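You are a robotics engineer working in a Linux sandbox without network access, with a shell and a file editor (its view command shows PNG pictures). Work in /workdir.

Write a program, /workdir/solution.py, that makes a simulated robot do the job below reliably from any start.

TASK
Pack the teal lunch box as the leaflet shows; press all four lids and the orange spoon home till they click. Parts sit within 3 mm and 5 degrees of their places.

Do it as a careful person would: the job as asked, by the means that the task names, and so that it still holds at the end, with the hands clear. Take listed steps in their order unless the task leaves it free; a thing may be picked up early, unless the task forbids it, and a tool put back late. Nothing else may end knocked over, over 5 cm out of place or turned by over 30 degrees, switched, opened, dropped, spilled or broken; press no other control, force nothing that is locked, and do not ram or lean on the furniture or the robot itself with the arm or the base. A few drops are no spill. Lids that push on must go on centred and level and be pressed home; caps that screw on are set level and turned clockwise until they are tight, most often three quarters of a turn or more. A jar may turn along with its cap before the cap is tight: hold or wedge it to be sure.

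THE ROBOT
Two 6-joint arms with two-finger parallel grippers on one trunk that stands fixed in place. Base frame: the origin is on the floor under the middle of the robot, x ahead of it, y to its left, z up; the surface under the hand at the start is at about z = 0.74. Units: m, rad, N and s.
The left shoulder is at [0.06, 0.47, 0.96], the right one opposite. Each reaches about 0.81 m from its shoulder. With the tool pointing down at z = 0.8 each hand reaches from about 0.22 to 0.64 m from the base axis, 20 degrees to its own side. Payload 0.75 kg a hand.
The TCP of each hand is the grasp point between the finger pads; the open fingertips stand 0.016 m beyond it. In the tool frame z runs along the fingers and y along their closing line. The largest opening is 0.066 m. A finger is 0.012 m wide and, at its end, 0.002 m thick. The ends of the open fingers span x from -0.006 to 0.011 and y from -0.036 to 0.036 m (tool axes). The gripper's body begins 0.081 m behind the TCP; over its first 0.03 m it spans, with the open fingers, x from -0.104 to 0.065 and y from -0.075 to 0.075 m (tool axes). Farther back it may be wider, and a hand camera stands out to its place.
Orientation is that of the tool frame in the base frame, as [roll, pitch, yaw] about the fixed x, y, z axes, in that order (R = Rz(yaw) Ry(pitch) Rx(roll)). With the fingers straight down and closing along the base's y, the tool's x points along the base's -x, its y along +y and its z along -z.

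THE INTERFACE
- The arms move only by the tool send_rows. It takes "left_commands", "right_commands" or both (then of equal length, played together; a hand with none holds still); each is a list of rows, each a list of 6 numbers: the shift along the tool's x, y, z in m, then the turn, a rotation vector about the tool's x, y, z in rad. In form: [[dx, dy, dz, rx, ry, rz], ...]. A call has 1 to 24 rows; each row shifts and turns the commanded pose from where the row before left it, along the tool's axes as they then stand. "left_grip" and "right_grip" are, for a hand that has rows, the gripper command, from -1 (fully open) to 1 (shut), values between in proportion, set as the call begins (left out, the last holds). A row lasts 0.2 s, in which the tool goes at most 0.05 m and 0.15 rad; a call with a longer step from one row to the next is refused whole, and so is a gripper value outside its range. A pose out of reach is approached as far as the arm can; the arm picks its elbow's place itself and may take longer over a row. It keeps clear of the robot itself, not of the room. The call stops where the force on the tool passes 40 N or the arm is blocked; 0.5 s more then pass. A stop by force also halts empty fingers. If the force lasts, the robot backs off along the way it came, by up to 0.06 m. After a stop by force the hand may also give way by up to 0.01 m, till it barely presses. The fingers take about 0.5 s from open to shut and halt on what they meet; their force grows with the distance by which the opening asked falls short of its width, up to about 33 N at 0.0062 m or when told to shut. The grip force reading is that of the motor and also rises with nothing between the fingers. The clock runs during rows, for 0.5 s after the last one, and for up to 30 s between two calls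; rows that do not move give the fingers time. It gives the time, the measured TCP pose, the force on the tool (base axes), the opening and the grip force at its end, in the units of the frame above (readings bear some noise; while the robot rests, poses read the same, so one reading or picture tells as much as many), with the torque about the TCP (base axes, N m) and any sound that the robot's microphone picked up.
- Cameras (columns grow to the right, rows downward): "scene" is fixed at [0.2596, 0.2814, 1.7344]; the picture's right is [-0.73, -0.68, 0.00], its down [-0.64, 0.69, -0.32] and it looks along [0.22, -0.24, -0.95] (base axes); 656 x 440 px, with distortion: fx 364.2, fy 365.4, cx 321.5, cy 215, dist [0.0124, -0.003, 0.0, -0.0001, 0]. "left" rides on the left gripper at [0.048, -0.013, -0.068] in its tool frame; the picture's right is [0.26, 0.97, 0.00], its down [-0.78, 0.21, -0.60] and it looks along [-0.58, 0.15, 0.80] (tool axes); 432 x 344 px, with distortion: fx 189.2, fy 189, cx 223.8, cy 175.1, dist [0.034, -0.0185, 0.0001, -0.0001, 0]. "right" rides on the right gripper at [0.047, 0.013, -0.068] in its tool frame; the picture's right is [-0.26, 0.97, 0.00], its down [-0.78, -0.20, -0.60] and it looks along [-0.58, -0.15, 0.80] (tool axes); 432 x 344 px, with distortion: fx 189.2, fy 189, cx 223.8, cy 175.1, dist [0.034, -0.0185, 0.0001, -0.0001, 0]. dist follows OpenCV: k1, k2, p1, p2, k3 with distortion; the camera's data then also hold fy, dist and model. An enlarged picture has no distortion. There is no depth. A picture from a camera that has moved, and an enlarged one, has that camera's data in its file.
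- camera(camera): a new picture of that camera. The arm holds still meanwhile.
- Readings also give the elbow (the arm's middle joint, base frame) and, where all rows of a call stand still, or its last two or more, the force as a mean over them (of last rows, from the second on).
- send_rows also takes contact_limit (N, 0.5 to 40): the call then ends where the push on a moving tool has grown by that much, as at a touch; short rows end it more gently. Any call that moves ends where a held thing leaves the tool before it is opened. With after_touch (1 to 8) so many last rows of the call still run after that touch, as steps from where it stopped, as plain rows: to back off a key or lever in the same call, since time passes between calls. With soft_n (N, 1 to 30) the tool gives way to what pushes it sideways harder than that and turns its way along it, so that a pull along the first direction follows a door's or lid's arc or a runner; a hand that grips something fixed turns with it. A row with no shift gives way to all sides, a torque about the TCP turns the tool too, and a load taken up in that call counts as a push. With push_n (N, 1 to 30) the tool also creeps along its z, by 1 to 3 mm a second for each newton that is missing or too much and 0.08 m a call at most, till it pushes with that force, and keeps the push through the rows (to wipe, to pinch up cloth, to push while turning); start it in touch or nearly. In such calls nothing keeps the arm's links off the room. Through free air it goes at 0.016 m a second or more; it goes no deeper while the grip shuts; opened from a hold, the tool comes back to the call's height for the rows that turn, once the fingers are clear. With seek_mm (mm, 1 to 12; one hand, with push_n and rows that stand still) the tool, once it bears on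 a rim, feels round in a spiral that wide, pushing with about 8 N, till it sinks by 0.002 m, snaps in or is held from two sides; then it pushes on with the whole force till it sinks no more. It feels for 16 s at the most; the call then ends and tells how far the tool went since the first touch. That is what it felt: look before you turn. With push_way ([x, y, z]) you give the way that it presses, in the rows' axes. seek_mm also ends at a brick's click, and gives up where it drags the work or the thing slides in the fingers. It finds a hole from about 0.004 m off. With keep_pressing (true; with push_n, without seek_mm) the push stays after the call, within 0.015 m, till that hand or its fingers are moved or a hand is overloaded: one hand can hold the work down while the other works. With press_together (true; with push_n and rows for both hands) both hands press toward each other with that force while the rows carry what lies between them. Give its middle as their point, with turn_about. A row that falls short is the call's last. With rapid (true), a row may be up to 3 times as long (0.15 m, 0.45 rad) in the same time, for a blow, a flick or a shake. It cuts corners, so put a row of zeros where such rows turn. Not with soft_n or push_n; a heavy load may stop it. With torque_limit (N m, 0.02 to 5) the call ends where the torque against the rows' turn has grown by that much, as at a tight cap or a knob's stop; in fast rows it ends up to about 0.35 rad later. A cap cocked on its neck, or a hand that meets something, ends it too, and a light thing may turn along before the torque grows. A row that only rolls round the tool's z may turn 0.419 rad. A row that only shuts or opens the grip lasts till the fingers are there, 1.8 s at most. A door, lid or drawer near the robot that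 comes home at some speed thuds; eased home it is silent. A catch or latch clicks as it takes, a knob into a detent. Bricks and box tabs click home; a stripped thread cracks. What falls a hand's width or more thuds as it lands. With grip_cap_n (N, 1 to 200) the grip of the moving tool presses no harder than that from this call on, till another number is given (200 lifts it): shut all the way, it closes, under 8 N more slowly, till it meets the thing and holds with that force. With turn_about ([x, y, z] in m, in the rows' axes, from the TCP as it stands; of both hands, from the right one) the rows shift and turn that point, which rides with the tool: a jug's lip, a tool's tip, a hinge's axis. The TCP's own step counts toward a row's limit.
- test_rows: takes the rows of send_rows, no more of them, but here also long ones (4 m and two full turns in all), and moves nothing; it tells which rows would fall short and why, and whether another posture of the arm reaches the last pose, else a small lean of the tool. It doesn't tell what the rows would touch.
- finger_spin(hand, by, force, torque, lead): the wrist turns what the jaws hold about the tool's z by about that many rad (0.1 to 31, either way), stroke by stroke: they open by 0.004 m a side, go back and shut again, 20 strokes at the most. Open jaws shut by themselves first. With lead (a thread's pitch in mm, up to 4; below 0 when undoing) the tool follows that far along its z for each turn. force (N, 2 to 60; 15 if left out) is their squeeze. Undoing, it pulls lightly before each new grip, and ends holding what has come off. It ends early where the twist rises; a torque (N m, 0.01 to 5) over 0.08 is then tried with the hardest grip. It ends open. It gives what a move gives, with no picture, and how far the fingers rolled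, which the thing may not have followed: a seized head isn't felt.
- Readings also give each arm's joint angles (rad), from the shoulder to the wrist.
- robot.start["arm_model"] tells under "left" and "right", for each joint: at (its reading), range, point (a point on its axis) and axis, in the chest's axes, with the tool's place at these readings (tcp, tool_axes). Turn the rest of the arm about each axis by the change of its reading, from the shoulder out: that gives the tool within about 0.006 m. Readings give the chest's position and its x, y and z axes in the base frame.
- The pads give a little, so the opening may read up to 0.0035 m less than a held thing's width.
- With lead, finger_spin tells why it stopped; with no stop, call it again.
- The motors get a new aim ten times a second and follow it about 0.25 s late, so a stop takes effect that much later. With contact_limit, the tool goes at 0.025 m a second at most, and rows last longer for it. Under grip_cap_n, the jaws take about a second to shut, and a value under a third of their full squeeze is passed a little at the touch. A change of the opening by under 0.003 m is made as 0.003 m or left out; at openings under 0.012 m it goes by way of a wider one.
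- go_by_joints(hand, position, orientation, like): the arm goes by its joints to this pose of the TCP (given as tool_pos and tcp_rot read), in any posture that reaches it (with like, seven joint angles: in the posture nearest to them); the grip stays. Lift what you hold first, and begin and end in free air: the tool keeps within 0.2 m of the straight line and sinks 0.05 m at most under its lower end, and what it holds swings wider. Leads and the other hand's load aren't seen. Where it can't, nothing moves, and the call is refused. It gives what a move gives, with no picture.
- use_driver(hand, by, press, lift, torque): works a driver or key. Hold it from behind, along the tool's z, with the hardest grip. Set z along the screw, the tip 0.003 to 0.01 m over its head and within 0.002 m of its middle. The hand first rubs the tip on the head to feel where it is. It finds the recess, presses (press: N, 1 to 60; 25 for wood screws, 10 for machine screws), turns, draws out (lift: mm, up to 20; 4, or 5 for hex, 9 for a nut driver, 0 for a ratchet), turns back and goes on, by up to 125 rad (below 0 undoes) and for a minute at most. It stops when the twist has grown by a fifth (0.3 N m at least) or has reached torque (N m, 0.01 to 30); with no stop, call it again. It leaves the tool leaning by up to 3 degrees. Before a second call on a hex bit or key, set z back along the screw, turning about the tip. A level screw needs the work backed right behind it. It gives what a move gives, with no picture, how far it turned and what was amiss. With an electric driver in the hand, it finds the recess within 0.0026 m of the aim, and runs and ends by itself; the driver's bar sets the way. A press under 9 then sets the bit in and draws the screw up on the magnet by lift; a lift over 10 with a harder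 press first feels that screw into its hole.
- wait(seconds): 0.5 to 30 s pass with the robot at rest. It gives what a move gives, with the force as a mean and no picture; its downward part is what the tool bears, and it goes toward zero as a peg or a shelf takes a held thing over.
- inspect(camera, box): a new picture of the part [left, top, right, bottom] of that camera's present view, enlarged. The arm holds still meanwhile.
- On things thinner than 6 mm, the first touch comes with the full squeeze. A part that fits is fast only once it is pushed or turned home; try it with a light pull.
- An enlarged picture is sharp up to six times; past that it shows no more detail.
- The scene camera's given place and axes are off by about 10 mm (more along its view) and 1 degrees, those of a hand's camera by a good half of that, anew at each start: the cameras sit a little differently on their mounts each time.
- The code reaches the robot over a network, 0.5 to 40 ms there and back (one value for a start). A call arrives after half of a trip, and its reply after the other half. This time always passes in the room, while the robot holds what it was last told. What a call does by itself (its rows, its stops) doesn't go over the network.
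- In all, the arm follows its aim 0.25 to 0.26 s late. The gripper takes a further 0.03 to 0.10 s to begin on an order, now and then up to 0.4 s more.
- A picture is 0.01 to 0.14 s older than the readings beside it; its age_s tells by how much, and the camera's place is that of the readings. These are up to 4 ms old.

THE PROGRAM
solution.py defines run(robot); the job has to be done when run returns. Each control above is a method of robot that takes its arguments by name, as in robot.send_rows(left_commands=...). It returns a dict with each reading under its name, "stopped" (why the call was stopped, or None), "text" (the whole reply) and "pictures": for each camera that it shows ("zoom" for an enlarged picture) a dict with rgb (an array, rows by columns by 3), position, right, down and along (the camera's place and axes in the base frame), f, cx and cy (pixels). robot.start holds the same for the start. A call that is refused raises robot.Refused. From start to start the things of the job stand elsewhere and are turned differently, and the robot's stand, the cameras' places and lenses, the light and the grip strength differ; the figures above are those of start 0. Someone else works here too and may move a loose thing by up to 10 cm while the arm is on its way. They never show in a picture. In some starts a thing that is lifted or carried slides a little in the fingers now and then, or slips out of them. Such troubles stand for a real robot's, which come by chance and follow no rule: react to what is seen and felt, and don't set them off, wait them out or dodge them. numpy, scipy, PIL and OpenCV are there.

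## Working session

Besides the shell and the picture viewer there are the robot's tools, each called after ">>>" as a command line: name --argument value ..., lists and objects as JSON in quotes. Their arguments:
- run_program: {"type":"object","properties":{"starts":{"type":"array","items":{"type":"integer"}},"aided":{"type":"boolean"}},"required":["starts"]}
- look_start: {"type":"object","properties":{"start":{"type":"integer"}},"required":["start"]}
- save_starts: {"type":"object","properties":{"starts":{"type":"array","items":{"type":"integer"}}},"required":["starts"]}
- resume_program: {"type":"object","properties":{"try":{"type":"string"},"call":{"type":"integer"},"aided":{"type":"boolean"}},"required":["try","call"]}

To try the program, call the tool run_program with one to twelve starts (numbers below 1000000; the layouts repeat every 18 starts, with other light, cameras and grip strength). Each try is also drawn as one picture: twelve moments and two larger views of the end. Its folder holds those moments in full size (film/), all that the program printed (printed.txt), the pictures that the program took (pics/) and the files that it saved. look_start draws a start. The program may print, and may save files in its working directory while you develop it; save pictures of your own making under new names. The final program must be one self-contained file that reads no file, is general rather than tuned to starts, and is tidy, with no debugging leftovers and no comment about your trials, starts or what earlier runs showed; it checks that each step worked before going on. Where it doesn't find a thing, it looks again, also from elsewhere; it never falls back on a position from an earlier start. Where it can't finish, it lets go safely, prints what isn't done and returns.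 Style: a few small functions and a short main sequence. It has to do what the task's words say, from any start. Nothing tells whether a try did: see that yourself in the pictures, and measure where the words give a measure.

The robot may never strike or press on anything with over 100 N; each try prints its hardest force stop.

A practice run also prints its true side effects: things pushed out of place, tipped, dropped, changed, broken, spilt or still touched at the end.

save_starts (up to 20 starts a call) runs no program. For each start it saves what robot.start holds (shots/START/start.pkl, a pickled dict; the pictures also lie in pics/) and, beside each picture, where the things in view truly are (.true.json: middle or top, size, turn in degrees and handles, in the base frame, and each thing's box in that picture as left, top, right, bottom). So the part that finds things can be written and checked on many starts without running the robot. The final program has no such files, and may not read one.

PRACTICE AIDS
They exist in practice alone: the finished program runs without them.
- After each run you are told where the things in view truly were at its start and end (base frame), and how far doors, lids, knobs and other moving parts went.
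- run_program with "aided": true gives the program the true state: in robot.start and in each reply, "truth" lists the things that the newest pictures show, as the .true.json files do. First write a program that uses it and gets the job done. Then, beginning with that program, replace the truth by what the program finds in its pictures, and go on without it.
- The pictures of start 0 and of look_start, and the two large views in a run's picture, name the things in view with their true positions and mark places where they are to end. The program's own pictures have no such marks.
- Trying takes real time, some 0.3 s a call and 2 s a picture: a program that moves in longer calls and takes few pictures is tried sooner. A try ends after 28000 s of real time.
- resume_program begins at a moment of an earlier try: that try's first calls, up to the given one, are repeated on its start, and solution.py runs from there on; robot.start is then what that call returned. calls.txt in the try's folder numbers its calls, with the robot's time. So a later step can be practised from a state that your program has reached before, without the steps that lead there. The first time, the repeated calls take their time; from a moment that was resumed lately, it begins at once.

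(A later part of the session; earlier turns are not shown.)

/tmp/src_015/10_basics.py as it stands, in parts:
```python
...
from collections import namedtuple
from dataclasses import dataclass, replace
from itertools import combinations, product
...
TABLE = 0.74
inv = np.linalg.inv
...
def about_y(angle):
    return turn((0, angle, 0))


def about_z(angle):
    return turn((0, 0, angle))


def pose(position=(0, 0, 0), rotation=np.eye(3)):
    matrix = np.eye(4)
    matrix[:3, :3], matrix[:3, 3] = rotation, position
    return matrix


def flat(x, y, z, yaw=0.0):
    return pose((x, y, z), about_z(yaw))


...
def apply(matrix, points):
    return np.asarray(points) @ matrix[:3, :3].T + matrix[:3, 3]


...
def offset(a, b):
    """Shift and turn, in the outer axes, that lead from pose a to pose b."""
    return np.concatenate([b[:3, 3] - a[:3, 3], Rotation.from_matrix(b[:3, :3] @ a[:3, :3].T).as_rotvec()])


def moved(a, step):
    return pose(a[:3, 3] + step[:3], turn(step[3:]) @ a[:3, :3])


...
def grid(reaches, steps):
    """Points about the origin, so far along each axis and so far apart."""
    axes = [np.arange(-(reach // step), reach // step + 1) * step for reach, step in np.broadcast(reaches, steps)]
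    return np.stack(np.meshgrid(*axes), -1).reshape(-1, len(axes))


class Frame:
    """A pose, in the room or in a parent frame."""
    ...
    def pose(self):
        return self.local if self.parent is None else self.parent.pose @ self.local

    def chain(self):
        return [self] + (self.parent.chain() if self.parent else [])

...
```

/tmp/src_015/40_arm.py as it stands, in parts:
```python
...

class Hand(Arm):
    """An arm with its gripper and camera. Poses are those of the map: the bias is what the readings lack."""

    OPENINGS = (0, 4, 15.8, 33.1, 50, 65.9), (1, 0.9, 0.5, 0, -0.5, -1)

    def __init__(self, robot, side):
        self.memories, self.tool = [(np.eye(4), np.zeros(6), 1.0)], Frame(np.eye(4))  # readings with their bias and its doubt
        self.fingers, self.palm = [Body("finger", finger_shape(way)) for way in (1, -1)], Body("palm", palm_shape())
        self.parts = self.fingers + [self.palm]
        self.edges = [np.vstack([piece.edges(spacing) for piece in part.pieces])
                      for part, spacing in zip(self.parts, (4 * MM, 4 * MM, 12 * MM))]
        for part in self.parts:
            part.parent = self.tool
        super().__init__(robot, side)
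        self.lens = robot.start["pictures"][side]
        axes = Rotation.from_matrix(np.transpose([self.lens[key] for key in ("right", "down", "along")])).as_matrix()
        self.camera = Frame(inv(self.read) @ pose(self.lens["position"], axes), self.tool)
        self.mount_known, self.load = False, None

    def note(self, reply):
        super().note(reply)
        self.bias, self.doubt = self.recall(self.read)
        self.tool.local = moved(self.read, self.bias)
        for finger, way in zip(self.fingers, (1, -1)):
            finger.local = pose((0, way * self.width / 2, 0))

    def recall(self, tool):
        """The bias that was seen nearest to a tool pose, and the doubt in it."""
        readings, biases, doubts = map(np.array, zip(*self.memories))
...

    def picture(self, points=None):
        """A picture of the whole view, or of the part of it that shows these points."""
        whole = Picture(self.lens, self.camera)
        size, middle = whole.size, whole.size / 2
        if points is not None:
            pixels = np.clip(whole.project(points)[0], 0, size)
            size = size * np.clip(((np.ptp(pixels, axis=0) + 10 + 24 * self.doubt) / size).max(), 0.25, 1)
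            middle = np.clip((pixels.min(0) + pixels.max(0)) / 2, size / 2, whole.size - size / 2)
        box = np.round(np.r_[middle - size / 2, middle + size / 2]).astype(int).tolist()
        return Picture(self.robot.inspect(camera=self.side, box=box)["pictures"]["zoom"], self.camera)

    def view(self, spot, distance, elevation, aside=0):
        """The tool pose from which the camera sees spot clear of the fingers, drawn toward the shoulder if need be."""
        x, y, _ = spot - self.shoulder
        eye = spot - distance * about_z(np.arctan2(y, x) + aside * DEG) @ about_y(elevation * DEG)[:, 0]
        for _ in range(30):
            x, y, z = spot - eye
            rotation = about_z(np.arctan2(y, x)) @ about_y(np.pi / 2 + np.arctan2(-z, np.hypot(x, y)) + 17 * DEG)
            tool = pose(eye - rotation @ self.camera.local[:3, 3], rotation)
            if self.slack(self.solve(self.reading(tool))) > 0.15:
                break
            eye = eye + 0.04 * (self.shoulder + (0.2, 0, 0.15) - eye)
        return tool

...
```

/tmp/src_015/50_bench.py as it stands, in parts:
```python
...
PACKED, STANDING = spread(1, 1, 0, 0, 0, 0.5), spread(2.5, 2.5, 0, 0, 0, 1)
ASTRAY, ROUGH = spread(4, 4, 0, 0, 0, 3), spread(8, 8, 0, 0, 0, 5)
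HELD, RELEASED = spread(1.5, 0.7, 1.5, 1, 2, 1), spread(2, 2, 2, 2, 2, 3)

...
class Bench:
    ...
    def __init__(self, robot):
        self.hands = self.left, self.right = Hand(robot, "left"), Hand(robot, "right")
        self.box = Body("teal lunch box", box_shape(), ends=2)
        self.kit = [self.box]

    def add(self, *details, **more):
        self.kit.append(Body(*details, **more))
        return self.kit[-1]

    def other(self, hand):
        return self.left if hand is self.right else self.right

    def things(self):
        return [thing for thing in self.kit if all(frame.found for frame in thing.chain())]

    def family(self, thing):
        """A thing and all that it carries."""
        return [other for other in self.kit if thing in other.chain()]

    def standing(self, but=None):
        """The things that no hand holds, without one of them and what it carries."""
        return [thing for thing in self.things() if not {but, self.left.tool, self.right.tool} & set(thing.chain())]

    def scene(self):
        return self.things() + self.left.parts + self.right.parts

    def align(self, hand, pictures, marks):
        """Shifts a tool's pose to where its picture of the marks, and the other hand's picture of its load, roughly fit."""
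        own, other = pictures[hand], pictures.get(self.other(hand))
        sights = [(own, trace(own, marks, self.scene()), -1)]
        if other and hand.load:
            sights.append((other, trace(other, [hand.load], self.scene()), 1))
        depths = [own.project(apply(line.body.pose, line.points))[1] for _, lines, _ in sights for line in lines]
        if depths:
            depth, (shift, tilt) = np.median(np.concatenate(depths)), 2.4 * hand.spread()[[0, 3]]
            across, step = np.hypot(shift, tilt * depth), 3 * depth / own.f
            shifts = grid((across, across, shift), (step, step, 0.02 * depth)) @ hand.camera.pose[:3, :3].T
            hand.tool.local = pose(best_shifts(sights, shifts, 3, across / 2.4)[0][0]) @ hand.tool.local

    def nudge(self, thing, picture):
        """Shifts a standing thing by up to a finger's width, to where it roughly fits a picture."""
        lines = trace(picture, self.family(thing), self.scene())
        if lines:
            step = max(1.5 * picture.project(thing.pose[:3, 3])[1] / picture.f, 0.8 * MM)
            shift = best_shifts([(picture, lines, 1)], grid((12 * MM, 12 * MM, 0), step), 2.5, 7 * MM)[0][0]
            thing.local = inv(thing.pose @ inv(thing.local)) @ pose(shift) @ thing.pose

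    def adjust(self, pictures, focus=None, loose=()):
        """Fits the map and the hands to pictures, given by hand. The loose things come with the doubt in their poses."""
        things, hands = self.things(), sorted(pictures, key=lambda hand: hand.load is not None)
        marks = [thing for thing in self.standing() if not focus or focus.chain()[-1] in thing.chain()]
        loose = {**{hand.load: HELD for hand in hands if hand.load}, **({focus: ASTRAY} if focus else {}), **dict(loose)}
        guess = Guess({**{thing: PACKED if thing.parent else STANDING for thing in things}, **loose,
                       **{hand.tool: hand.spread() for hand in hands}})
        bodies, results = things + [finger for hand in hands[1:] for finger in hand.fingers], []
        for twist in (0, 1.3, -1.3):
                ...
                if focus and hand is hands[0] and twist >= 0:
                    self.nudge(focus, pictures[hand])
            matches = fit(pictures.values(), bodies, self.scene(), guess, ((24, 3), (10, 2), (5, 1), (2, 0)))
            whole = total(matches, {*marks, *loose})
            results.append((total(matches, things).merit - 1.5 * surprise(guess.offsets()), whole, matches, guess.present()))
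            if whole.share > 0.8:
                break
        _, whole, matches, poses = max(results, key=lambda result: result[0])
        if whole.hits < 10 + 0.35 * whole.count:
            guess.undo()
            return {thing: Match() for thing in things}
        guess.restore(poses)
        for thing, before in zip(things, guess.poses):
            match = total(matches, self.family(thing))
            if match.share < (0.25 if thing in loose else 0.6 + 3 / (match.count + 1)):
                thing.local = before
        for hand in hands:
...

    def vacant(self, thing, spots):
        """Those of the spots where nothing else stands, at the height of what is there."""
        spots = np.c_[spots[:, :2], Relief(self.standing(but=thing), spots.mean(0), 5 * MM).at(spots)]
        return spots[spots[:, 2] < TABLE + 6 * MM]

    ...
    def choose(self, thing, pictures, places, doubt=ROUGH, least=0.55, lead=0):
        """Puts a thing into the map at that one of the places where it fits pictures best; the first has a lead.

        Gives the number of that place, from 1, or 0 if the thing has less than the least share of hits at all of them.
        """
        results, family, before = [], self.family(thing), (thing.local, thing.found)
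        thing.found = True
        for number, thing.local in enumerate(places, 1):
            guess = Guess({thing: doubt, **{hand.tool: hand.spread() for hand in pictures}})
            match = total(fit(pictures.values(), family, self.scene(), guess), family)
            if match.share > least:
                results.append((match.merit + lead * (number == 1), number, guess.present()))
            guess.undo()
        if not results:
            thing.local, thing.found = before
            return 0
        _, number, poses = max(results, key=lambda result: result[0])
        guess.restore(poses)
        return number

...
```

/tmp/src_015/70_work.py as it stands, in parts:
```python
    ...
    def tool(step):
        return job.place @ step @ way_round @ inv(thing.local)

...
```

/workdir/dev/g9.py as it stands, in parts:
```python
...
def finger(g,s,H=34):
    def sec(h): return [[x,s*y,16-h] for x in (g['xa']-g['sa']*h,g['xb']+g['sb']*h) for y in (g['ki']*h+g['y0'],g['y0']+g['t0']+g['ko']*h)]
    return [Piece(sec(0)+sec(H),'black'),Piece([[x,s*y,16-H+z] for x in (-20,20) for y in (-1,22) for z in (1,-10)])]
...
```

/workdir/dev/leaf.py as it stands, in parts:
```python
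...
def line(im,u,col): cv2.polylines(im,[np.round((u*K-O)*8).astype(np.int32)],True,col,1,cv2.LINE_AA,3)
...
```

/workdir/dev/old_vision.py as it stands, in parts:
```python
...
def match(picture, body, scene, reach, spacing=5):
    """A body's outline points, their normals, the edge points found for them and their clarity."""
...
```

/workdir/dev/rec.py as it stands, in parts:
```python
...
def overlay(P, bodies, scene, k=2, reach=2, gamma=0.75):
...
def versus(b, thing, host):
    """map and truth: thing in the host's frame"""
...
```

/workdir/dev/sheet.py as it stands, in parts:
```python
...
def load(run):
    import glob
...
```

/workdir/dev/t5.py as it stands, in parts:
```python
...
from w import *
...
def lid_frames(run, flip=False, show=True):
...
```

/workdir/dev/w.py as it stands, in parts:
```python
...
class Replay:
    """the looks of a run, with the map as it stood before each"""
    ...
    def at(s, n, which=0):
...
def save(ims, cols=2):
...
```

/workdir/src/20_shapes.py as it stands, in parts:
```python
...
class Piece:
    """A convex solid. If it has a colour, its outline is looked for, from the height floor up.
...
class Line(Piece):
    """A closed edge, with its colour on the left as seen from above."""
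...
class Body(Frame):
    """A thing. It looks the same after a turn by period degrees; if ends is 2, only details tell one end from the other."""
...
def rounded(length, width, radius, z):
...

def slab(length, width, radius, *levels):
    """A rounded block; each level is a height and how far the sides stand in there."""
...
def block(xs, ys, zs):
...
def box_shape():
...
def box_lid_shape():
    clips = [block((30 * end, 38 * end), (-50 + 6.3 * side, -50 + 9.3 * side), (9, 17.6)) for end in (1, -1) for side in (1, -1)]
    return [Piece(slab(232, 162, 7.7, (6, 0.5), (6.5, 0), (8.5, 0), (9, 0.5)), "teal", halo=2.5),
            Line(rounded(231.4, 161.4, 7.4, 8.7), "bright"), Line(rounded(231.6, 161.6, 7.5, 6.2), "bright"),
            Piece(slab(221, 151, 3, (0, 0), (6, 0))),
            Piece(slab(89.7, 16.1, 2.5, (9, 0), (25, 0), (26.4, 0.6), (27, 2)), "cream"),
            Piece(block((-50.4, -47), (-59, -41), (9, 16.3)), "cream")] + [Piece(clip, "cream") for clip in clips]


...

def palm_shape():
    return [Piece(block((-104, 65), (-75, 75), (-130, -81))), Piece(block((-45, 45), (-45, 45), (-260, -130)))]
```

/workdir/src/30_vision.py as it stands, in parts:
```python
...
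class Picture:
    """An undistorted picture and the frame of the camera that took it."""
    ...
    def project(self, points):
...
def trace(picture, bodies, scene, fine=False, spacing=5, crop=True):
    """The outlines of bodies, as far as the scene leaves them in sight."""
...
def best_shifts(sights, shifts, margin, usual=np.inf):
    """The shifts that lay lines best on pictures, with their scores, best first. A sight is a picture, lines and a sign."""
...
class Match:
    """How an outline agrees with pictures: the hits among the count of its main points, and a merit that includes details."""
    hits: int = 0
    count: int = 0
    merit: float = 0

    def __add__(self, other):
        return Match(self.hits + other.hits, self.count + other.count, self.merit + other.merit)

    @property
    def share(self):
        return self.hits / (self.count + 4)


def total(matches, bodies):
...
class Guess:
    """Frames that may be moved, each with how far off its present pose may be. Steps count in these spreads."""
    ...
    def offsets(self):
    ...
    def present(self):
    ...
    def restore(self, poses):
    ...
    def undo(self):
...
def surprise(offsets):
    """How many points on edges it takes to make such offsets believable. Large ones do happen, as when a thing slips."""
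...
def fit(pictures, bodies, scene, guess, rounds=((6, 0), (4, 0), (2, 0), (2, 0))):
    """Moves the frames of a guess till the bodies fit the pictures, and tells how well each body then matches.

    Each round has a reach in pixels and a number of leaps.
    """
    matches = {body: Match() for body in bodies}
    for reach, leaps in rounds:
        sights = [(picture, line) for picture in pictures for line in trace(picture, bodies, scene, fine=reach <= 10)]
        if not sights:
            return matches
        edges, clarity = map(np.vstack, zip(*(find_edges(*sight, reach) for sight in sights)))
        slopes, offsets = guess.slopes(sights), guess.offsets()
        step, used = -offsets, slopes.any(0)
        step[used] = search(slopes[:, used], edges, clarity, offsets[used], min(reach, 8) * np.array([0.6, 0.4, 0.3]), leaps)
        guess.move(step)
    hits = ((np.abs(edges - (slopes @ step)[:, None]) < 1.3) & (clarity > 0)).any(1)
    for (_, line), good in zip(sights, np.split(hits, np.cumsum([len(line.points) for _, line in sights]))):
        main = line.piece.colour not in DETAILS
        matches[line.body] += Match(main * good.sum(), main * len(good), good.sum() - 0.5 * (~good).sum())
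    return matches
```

View /workdir/pics/a.png

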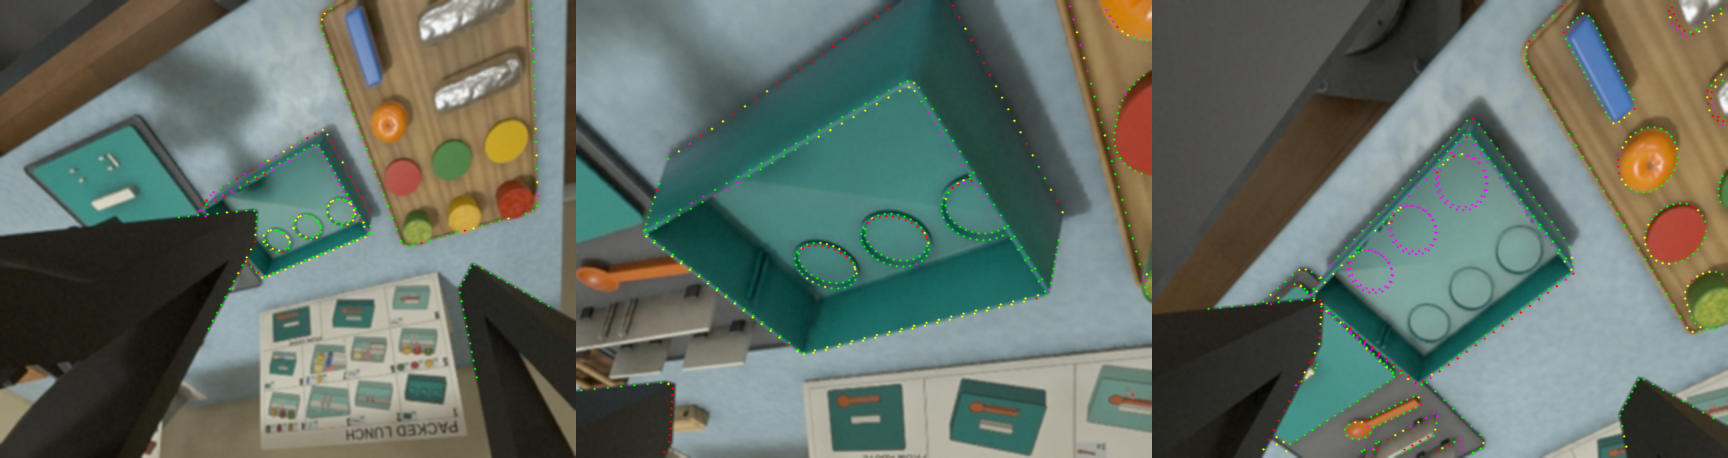

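```bash
cd /workdir; python3 - <<'EOF'
def edit(p, *pairs):
    s = open(p).read()
    for a, b in zip(pairs[::2], pairs[1::2]):
        assert s.count(a) == 1, (p, s.count(a), a)
        s = s.replace(a, b)
    open(p, 'w').write(s)
edit('src/30_vision.py',
'''    """How an outline agrees with pictures: the hits among the count of its main points, and a merit that includes details."""
    hits: int = 0
    count: int = 0
    merit: float = 0

    def __add__(self, other):
        return Match(self.hits + other.hits, self.count + other.count, self.merit + other.merit)

    @property
    def share(self):
        return self.hits / (self.count + 4)
''', '''    """How an outline agrees with pictures: the hits among the count of its main points, and the same with its details."""
    hits: int = 0
    count: int = 0
    all_hits: int = 0
    all_count: int = 0

    def __add__(self, other):
        return Match(*np.add(astuple(self), astuple(other)))

    @property
    def share(self):
        return max(self.hits / (self.count + 4), 0.9 * self.all_hits / (self.all_count + 4))

    @property
    def merit(self):
        return 1.5 * self.all_hits - 0.5 * self.all_count
''',
'good.sum(), main * len(good), good.sum() - 0.5 * (~good).sum())', 'good.sum(), main * len(good), good.sum(), len(good))')
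edit('src/10_basics.py', 'import dataclass, replace', 'import astuple, dataclass, replace')
edit('src/50_bench.py',
'''            if match.share > least:
                results.append((match.merit + lead * (number == 1), number, guess.present()))
            guess.undo()
        if not results:
            thing.local, thing.found = before
            return 0
        _, number, poses = max(results, key=lambda result: result[0])
        guess.restore(poses)
''', '''            results.append((match.merit + lead * (number == 1), match.share, number, guess.present()))
            guess.undo()
        _, share, number, poses = max(results, key=lambda result: result[0], default=(0, 0, 0, ()))
        if share < least:
            thing.local, thing.found = before
            return 0
        guess.restore(poses)
''',
'''        if whole.hits < 10 + 0.35 * whole.count:''', '''        if whole.all_hits < 12 or whole.share < 0.38:''',
'''if the thing has less than the least share of hits at all of them.''', '''if the thing has less than the least share of hits there.''')
EOF
./p <<'EOF'
from t5 import *
lid_frames('015_start12'); lid_frames('015_start10');
EOF
```

```text
149 true [ 7. 10. 56.]  [-1.1 -0.8  1.6] 0.72/81 0.73
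154 true [ 1.  1. 42.]  [-1.3 -2.1  0.8] 0.70/21 0.70
160 true [ 3.  2. 44.]  [-0.1 -0.  -0. ] 0.52/72 0.76
163 true [ 0.  4. 42.]  [-0.9 -0.2 -1. ] 0.65/45 0.70
167 true [ 5. -1. 61.]  [ 0.3 -0.8 -0.3] 0.61/78 0.73
171 true [ 3.  2. 49.]  [-0.6  0.  -0.4] 0.47/71 0.72
177 true [ 3.  1. 46.]  [-0.6 -0.3 -0.4] 0.52/69 0.74
180 true [ 3.  1. 40.]  [-0.2 -0.4 -2.1] 0.80/16 0.67
232 true [ 3. -2. 63.]  [-1.2 -0.8 -0.1] 0.61/78 0.72
237 true [ 3.  2. 51.]  [-4.8 -6.3 -0.4] 0.35/43 0.74
240 true [ 4.  2. 46.]  [-1.4 -1.5  0.1] 0.51/59 0.71
244 true [ 4.  1. 40.]  [-0.2 -0.3 -1.4] 0.81/27 0.68
275 true [ 1.  0. 64.]  [-0.3 -0.2 -0.4] 0.57/78 0.73
281 true [ 4.  1. 48.]  [-0.1 -0.5  0.2] 0.52/71 0.70
290 true [ 1.  0. 47.]  [-0.3 -1.   0. ] 0.59/46 0.71
293 true [ 4.  2. 46.]  [-0.4  0.  -0.2] 0.48/72 0.71
297 true [ 0.  3. 41.]  [ 0.3 -0.4 -1.5] 0.79/17 0.68
015_start12 mean [-0.77 -0.91 -0.3 ] rms [1.37 1.71 0.88]
46 true [-0.21  3.99 55.  ]  [ 2.8 -2.6  3.6] 0.58/72 0.59
54 true [-5.31  5.73 47.  ]  [ 1.5 -7.4  2.9] 0.63/19 0.74
62 true [-5.31  5.73 55.  ]  [ 2.6 -2.7  4.7] 0.55/48 0.76
70 true [-5.31  5.73 51.  ]  [ 1.8 -2.4  3.6] 0.58/38 0.78
106 true [-2.31  5.89 55.  ]  [ 0.7 -1.   3. ] 0.61/35 0.79
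114 true [-2.26  4.89 58.  ]  [ 0.7 -2.   3.6] 0.59/40 0.76
122 true [-0.21  3.99 57.  ]  [ 1.2 -1.8  2.9] 0.62/34 0.76
015_start10 mean [ 1.62 -2.84  3.47] rms [1.8  3.44 3.52]
```

```bash
cd /workdir; ./p <<'EOF'
from w import *
import w
ims=[]
for run, n in (('015_start12', 237), ('015_start10', 46), ('015_start12', 154), ('015_start10', 62)):
    b, jobs, P, focus, loose = Replay(run).at(n); lid = jobs[13].thing; b0 = b.box.pose; l0 = b.left.tool.pose; print(w.versus(b, lid, b.box), b.left.doubt)
    M = b.adjust(P, focus, loose); print(w.versus(b, lid, b.box), offset(b0, b.box.pose) / U, offset(l0, b.left.tool.pose) / U, lid.pose[2,3], w.TAP.truth[-1])
    ims.append(overlay(P[b.left], b.things(), b.scene(), 2, gamma=0.6))
save(ims, 2)
EOF
```

```text
true [ 3.  2. 51.] yaw 0 tilt [1] map-true [-3.44 -0.78 -1.2 ] 0.30950226244343915
true [ 3.  2. 51.] yaw 0 tilt [1] map-true [-1.14 -0.63 -0.34] [ 0.05  0.75  0.    0.    0.   -0.29] [-0.24  0.26  2.85  0.15  0.19  0.08] 0.8060582615475507 {'name': 'orange spoon', 'centre': [0.458, -0.236, 0.749], 'size': [0.133, 0.032, 0.011], 'yaw': -87.0, 'tilt': 0, 'foot_top_z': [0.744, 0.755]}
true [-0.21  3.99 55.  ] yaw -0 tilt [1] map-true [-2.31  0.84  4.29] 0.0
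true [-0.21  3.99 55.  ] yaw -0 tilt [1] map-true [ 3.88 -3.49  5.33] [ 2.29 -0.28  0.    0.    0.   -0.59] [-0.    0.13 -1.18  0.51  0.23  0.06] 0.8157291740104288 {'name': 'orange spoon', 'centre': [0.463, -0.28, 0.749], 'size': [0.133, 0.032, 0.011], 'yaw': -94.0, 'tilt': 0, 'foot_top_z': [0.744, 0.755]}
true [ 1.  1. 42.] yaw 0 tilt [0] map-true [-2.11 -2.3   3.01] 0.05565610859728487
true [ 1.  1. 42.] yaw 0 tilt [0] map-true [-1.34 -2.12  1.13] [ 0.99 -0.64  0.    0.    0.   -0.27] [-0.23  0.59 -0.75  0.06  0.09  0.11] 0.7985349030469038 {'name': 'orange spoon', 'centre': [0.458, -0.236, 0.749], 'size': [0.133, 0.032, 0.011], 'yaw': -87.0, 'tilt': 0, 'foot_top_z': [0.744, 0.755]}
true [-5.31  5.73 55.  ] yaw -0 tilt [1] map-true [ 3.94 -3.12  4.98] 0.07307692307692282
true [-5.31  5.73 55.  ] yaw -0 tilt [1] map-true [ 2.75 -2.85  4.57] [-0.3   0.2   0.    0.    0.   -0.07] [-0.42 -0.06  0.51  0.17  0.01 -0.03] 0.8149658605623469 {'name': 'orange spoon', 'centre': [0.463, -0.28, 0.749], 'size': [0.133, 0.032, 0.011], 'yaw': -94.0, 'tilt': 0, 'foot_top_z': [0.744, 0.755]}
```

View /workdir/pics/a.png

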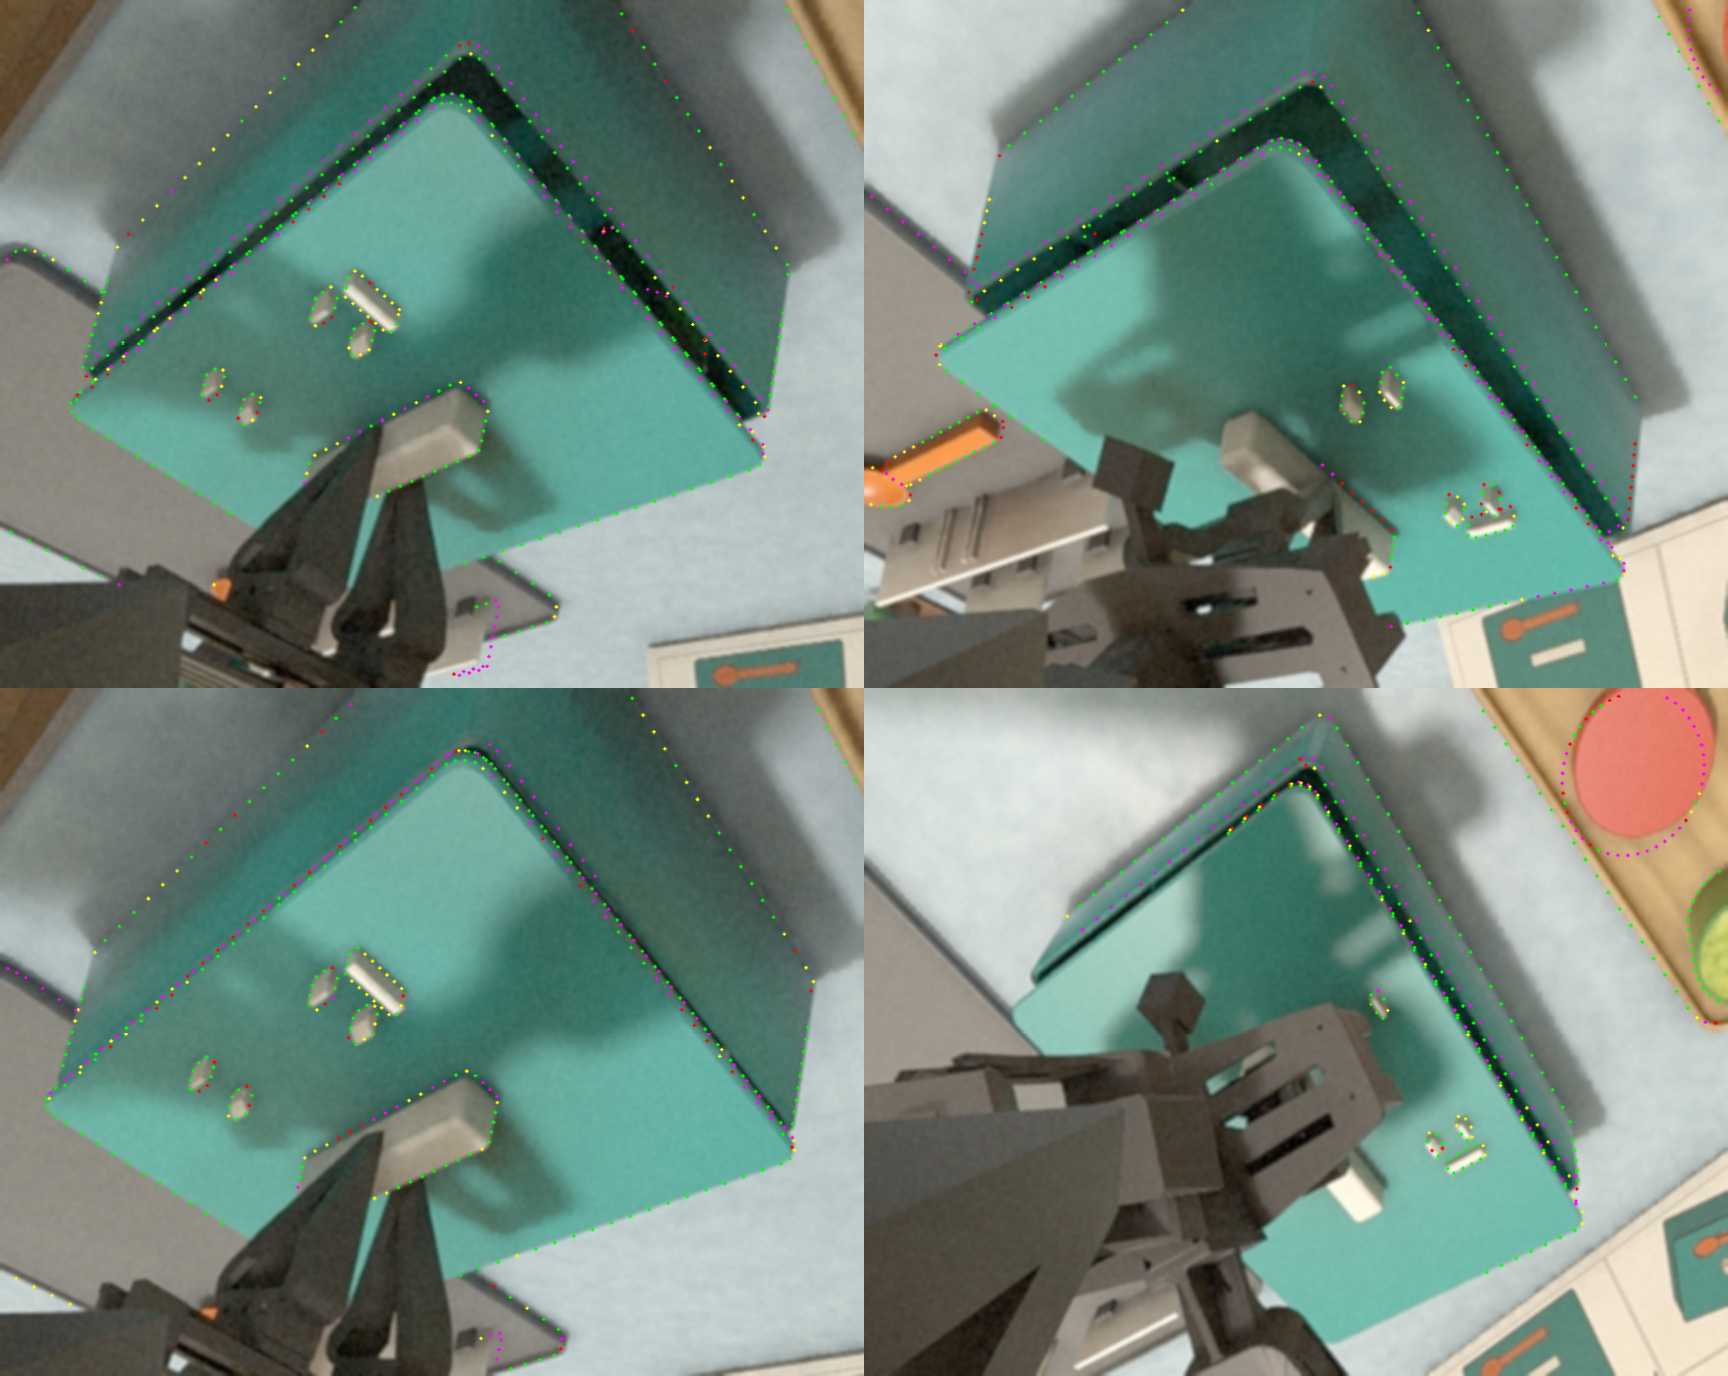

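```bash
cd /workdir; ./p <<'EOF'
from w import *
ims = []
for s in sorted(glob.glob('shots/*'), key=lambda s: int(s.split('/')[1]))[:24]:
    p = pickle.load(open(s + '/start.pkl', 'rb'))['pictures']['scene']
    print(s[6:], np.round(p['position'], 2), np.round(p['along'], 2), round(p['f']), p['rgb'].shape)
EOF
ls runs/015_start12/film runs/015_start12/pics | head -30
```

```text
0 [0.26 0.28 1.73] [ 0.22 -0.24 -0.95] 364 (440, 656, 3)
1 [ 0.26 -0.26  1.75] [ 0.11  0.24 -0.96] 497 (440, 656, 3)
2 [ 0.22 -0.13  1.78] [ 0.2   0.17 -0.96] 526 (440, 656, 3)
3 [ 0.2  -0.12  1.74] [ 0.25  0.25 -0.94] 534 (440, 656, 3)
4 [ 0.21 -0.09  1.76] [ 0.19  0.27 -0.95] 484 (440, 656, 3)
5 [0.3  0.1  1.79] [ 0.16 -0.1  -0.98] 386 (440, 656, 3)
6 [0.08 0.32 2.09] [ 0.27 -0.23 -0.93] 563 (440, 656, 3)
7 [ 0.27 -0.34  1.73] [ 0.12  0.29 -0.95] 477 (440, 656, 3)
8 [ 0.32 -0.03  1.79] [ 0.14  0.12 -0.98] 513 (440, 656, 3)
9 [ 0.23 -0.31  1.75] [ 0.16  0.27 -0.95] 503 (440, 656, 3)
10 [ 0.33 -0.29  1.75] [ 0.04  0.24 -0.97] 436 (440, 656, 3)
11 [0.09 0.26 2.1 ] [ 0.24 -0.19 -0.95] 574 (440, 656, 3)
12 [0.26 0.2  1.78] [ 0.18 -0.12 -0.98] 370 (440, 656, 3)
13 [ 0.29 -0.23  1.74] [ 0.15  0.3  -0.94] 506 (440, 656, 3)
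14 [0.12 0.19 2.11] [ 0.22 -0.15 -0.96] 571 (440, 656, 3)
15 [ 0.23 -0.25  1.77] [ 0.15  0.22 -0.96] 486 (440, 656, 3)
16 [ 0.26 -0.06  1.76] [ 0.14  0.2  -0.97] 514 (440, 656, 3)
17 [ 0.24 -0.11  1.77] [ 0.15  0.15 -0.98] 541 (440, 656, 3)
runs/015_start12/film:
00_0s.png
01_29s.png
02_54s.png
03_72s.png
04_96s.png
05_118s.png
06_150s.png
07_188s.png
08_238s.png
09_281s.png
10_349s.png
11_421s.png

runs/015_start12/pics:
000_left.json
000_left.png
000_right.json
000_right.png
000_scene.json
000_scene.png
001_zoom.json
001_zoom.png
002_zoom.json
002_zoom.png
004_zoom.json
004_zoom.png
007_zoom.json
007_zoom.png
009_zoom.json
```

View /workdir/runs/015_start12/film.png

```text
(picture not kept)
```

```bash
cd /workdir; cat > dev/ed.py <<'EOF'
def edit(p, *pairs):
    p = '/workdir/' + p; s = open(p).read()
    for a, b in zip(pairs[::2], pairs[1::2]):
        assert s.count(a) == 1, (p, s.count(a), a)
        s = s.replace(a, b)
    open(p, 'w').write(s)
def swap(p, start, end, new):
    """replaces the text from start up to (not including) end"""
    p = '/workdir/' + p; s = open(p).read(); assert s.count(start) == 1, (p, s.count(start), start)
    i = s.index(start); j = s.index(end, i + 1) if end else len(s)
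    open(p, 'w').write(s[:i] + new + s[j:])
EOF
./p <<'EOF'
from ed import *
edit('src/20_shapes.py', '''            Piece(slab(221, 151, 3, (0, 0), (6, 0))),''', '''            Piece(slab(222, 152, 4, (0, 2), (2, 0), (6, 0))), Line(rounded(220, 150, 4, 1), "any"),''',
'''def palm_shape():''', '''def forearm_shape():
    return [Piece(block((-45, 45), (-45, 45), (-40, 340)))]


def palm_shape():''')
edit('src/40_arm.py', '''class Hand(Arm):
''', '''class Eye:
    """A camera on a tool, whose pose in the map is in some doubt, from 0 to 1."""

    def mount(self, robot, side, tool):
        self.robot, self.side, self.lens, self.load = robot, side, robot.start["pictures"][side], None
        axes = Rotation.from_matrix(np.transpose([self.lens[key] for key in ("right", "down", "along")])).as_matrix()
        place = pose(self.lens["position"], axes)
        self.tool = tool or Frame(place)
        self.camera = Frame(inv(self.tool.pose) @ place, self.tool)

    def picture(self, points=None):
        """A picture of the whole view, or of the part of it that shows these points."""
        whole = Picture(self.lens, self.camera)
        size, middle = whole.size, whole.size / 2
        if points is not None:
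            pixels = np.clip(whole.project(points)[0], 0, size)
            size = size * np.clip(((np.ptp(pixels, axis=0) + 10 + 24 * self.doubt) / size).max(), 0.25, 1)
            middle = np.clip((pixels.min(0) + pixels.max(0)) / 2, size / 2, whole.size - size / 2)
        box = np.round(np.r_[middle - size / 2, middle + size / 2]).astype(int).tolist()
        return Picture(self.robot.inspect(camera=self.side, box=box)["pictures"]["zoom"], self.camera)


class Overhead(Eye):
    """The fixed camera above the table."""

    def __init__(self, robot):
        self.mount(robot, "scene", None)
        self.doubt, self.fingers = 1, []

    def spread(self):
        return spread(4, 4, 12, 0.25, 0.25, 0.8) * (0.2 + self.doubt)

    def trust(self, doubt):
        self.doubt = doubt


class Hand(Arm, Eye):
''', '''        for part in self.parts:
            part.parent = self.tool
        super().__init__(robot, side)
        self.lens = robot.start["pictures"][side]
        axes = Rotation.from_matrix(np.transpose([self.lens[key] for key in ("right", "down", "along")])).as_matrix()
        self.camera = Frame(inv(self.read) @ pose(self.lens["position"], axes), self.tool)
        self.mount_known, self.load = False, None
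''', '''        for part in self.parts:
            part.parent = self.tool
        self.forearm, self.mount_known = Body("forearm", forearm_shape()), False
        super().__init__(robot, side)
        self.mount(robot, side, self.tool)
''', '''            finger.local = pose((0, way * self.width / 2, 0))
''', '''            finger.local = pose((0, way * self.width / 2, 0))
        axes = about_z(self.sign * self.q[0]) @ about_y(self.q[1] + self.q[2] + np.pi)
        self.forearm.local = pose(apply(self.tool.pose, (0, 0, -self.length)), axes)
''')
swap('src/40_arm.py', '''    def picture(self, points=None):
        """A picture of the whole view, or of the part of it that shows these points."""
        whole = Picture(self.lens, self.camera)
        size, middle = whole.size, whole.size / 2
        if points is not None:
            pixels = np.clip(whole.project(points)[0], 0, size)
            size = size * np.clip(((np.ptp(pixels, axis=0) + 10 + 24 * self.doubt) / size).max(), 0.25, 1)
            middle = np.clip((pixels.min(0) + pixels.max(0)) / 2, size / 2, whole.size - size / 2)
        box = np.round(np.r_[middle - size / 2, middle + size / 2]).astype(int).tolist()
        return Picture(self.robot.inspect(camera=self.side, box=box)["pictures"]["zoom"], self.camera)

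    def view(''', 'self, spot, distance', '    def view(')
edit('src/50_bench.py', '''        self.box = Body("teal lunch box", box_shape(), ends=2)
        self.kit = [self.box]
''', '''        self.overhead = Overhead(robot)
        self.box, self.table = Body("teal lunch box", box_shape(), ends=2), Frame(flat(0.45, 0.03, TABLE))
        self.box.local, self.kit = self.table.pose, [self.box]
''', '''        return self.things() + self.left.parts + self.right.parts''', '''        return self.things() + [part for hand in self.hands for part in hand.parts + [hand.forearm]]''',
'''HELD, RELEASED = ''', '''FIXED = np.zeros(6)
HELD, RELEASED = ''')
swap('src/50_bench.py', '    def align(', '    def nudge(', '''    def align(self, eye, pictures, marks):
        """Shifts a tool's pose to where its picture of the marks, and the others' pictures of its load, roughly fit."""
        own = pictures[eye]
        sights = [(own, trace(own, marks, self.scene()), -1)]
        sights += [(other, trace(other, [eye.load], self.scene()), 1) for other in pictures.values() if eye.load and other is not own]
        depths = [own.project(apply(line.body.pose, line.points))[1] for _, lines, _ in sights for line in lines]
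        if depths:
            depth, (shift, tilt) = np.median(np.concatenate(depths)), 2.4 * eye.spread()[[0, 3]]
            across, step = np.hypot(shift, tilt * depth), 3 * depth / own.f
            shifts = grid((across, across, shift), (step, step, 0.02 * depth)) @ eye.camera.pose[:3, :3].T
            eye.tool.local = pose(best_shifts(sights, shifts, 3, across / 2.4)[0][0]) @ eye.tool.local

''')
swap('src/50_bench.py', '    def adjust(', '    def vacant(', '''    def adjust(self, pictures, focus=None, loose=(), fixed=()):
        """Fits the map and the cameras to pictures, given by eye. The loose things come with the doubt in their poses."""
        things, eyes = self.things(), sorted((eye for eye in pictures if eye not in fixed), key=lambda eye: eye.load is not None)
        marks = [thing for thing in self.standing() if not focus or focus.chain()[-1] in thing.chain()]
        loose = {**{eye.load: HELD for eye in eyes if eye.load}, **({focus: ASTRAY} if focus else {}), **dict(loose)}
        guess = Guess({**{thing: PACKED if thing.parent else STANDING for thing in things}, **loose,
                       **{thing: FIXED for thing in things if thing in fixed}, **{eye.tool: eye.spread() for eye in eyes}})
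        bodies, results = things + [finger for eye in eyes[len(pictures) == 1:] for finger in eye.fingers], []
        for twist in (0, 1.3, -1.3):
            guess.undo()
            for eye in eyes:
                eye.tool.local = moved(eye.tool.local, twist * eye.spread() * np.r_[0, 0, 0, eye.tool.pose[:3, 2]])
                self.align(eye, pictures, marks)
                if focus and focus not in fixed and eye is eyes[0] and twist >= 0:
                    self.nudge(focus, pictures[eye])
            matches = fit(pictures.values(), bodies, self.scene(), guess, ((24, 3), (10, 2), (5, 1), (2, 0)))
            whole = total(matches, {*marks, *loose})
            results.append((total(matches, things).merit - 1.5 * surprise(guess.offsets()), whole, matches, guess.present()))
            if whole.share > 0.8:
                break
        _, whole, matches, poses = max(results, key=lambda result: result[0])
        if whole.all_hits < 12 or whole.share < 0.38:
            guess.undo()
            return {thing: Match() for thing in things}
        guess.restore(poses)
        for thing, before in zip(things, guess.poses):
            match = total(matches, self.family(thing))
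            if match.share < (0.25 if thing in loose else 0.6 + 3 / (match.count + 1)):
                thing.local = before
        for eye in eyes:
            eye.trust(np.clip(2.4 - 3.3 * whole.share, 0, 0.6))
        return matches

''')
edit('src/50_bench.py', '''**{hand.tool: hand.spread() for hand in pictures}})''', '''**{eye.tool: eye.spread() for eye in pictures}})''',
 '''finger for eye in eyes[len(pictures) == 1:] for finger in eye.fingers]''', '''finger for eye in eyes if eye.load for finger in eye.fingers]''')
EOF
grep -n "hands\[1:\]\|def picture" src/*.py
```

```text
src/40_arm.py:173:    def picture(self, points=None):
```

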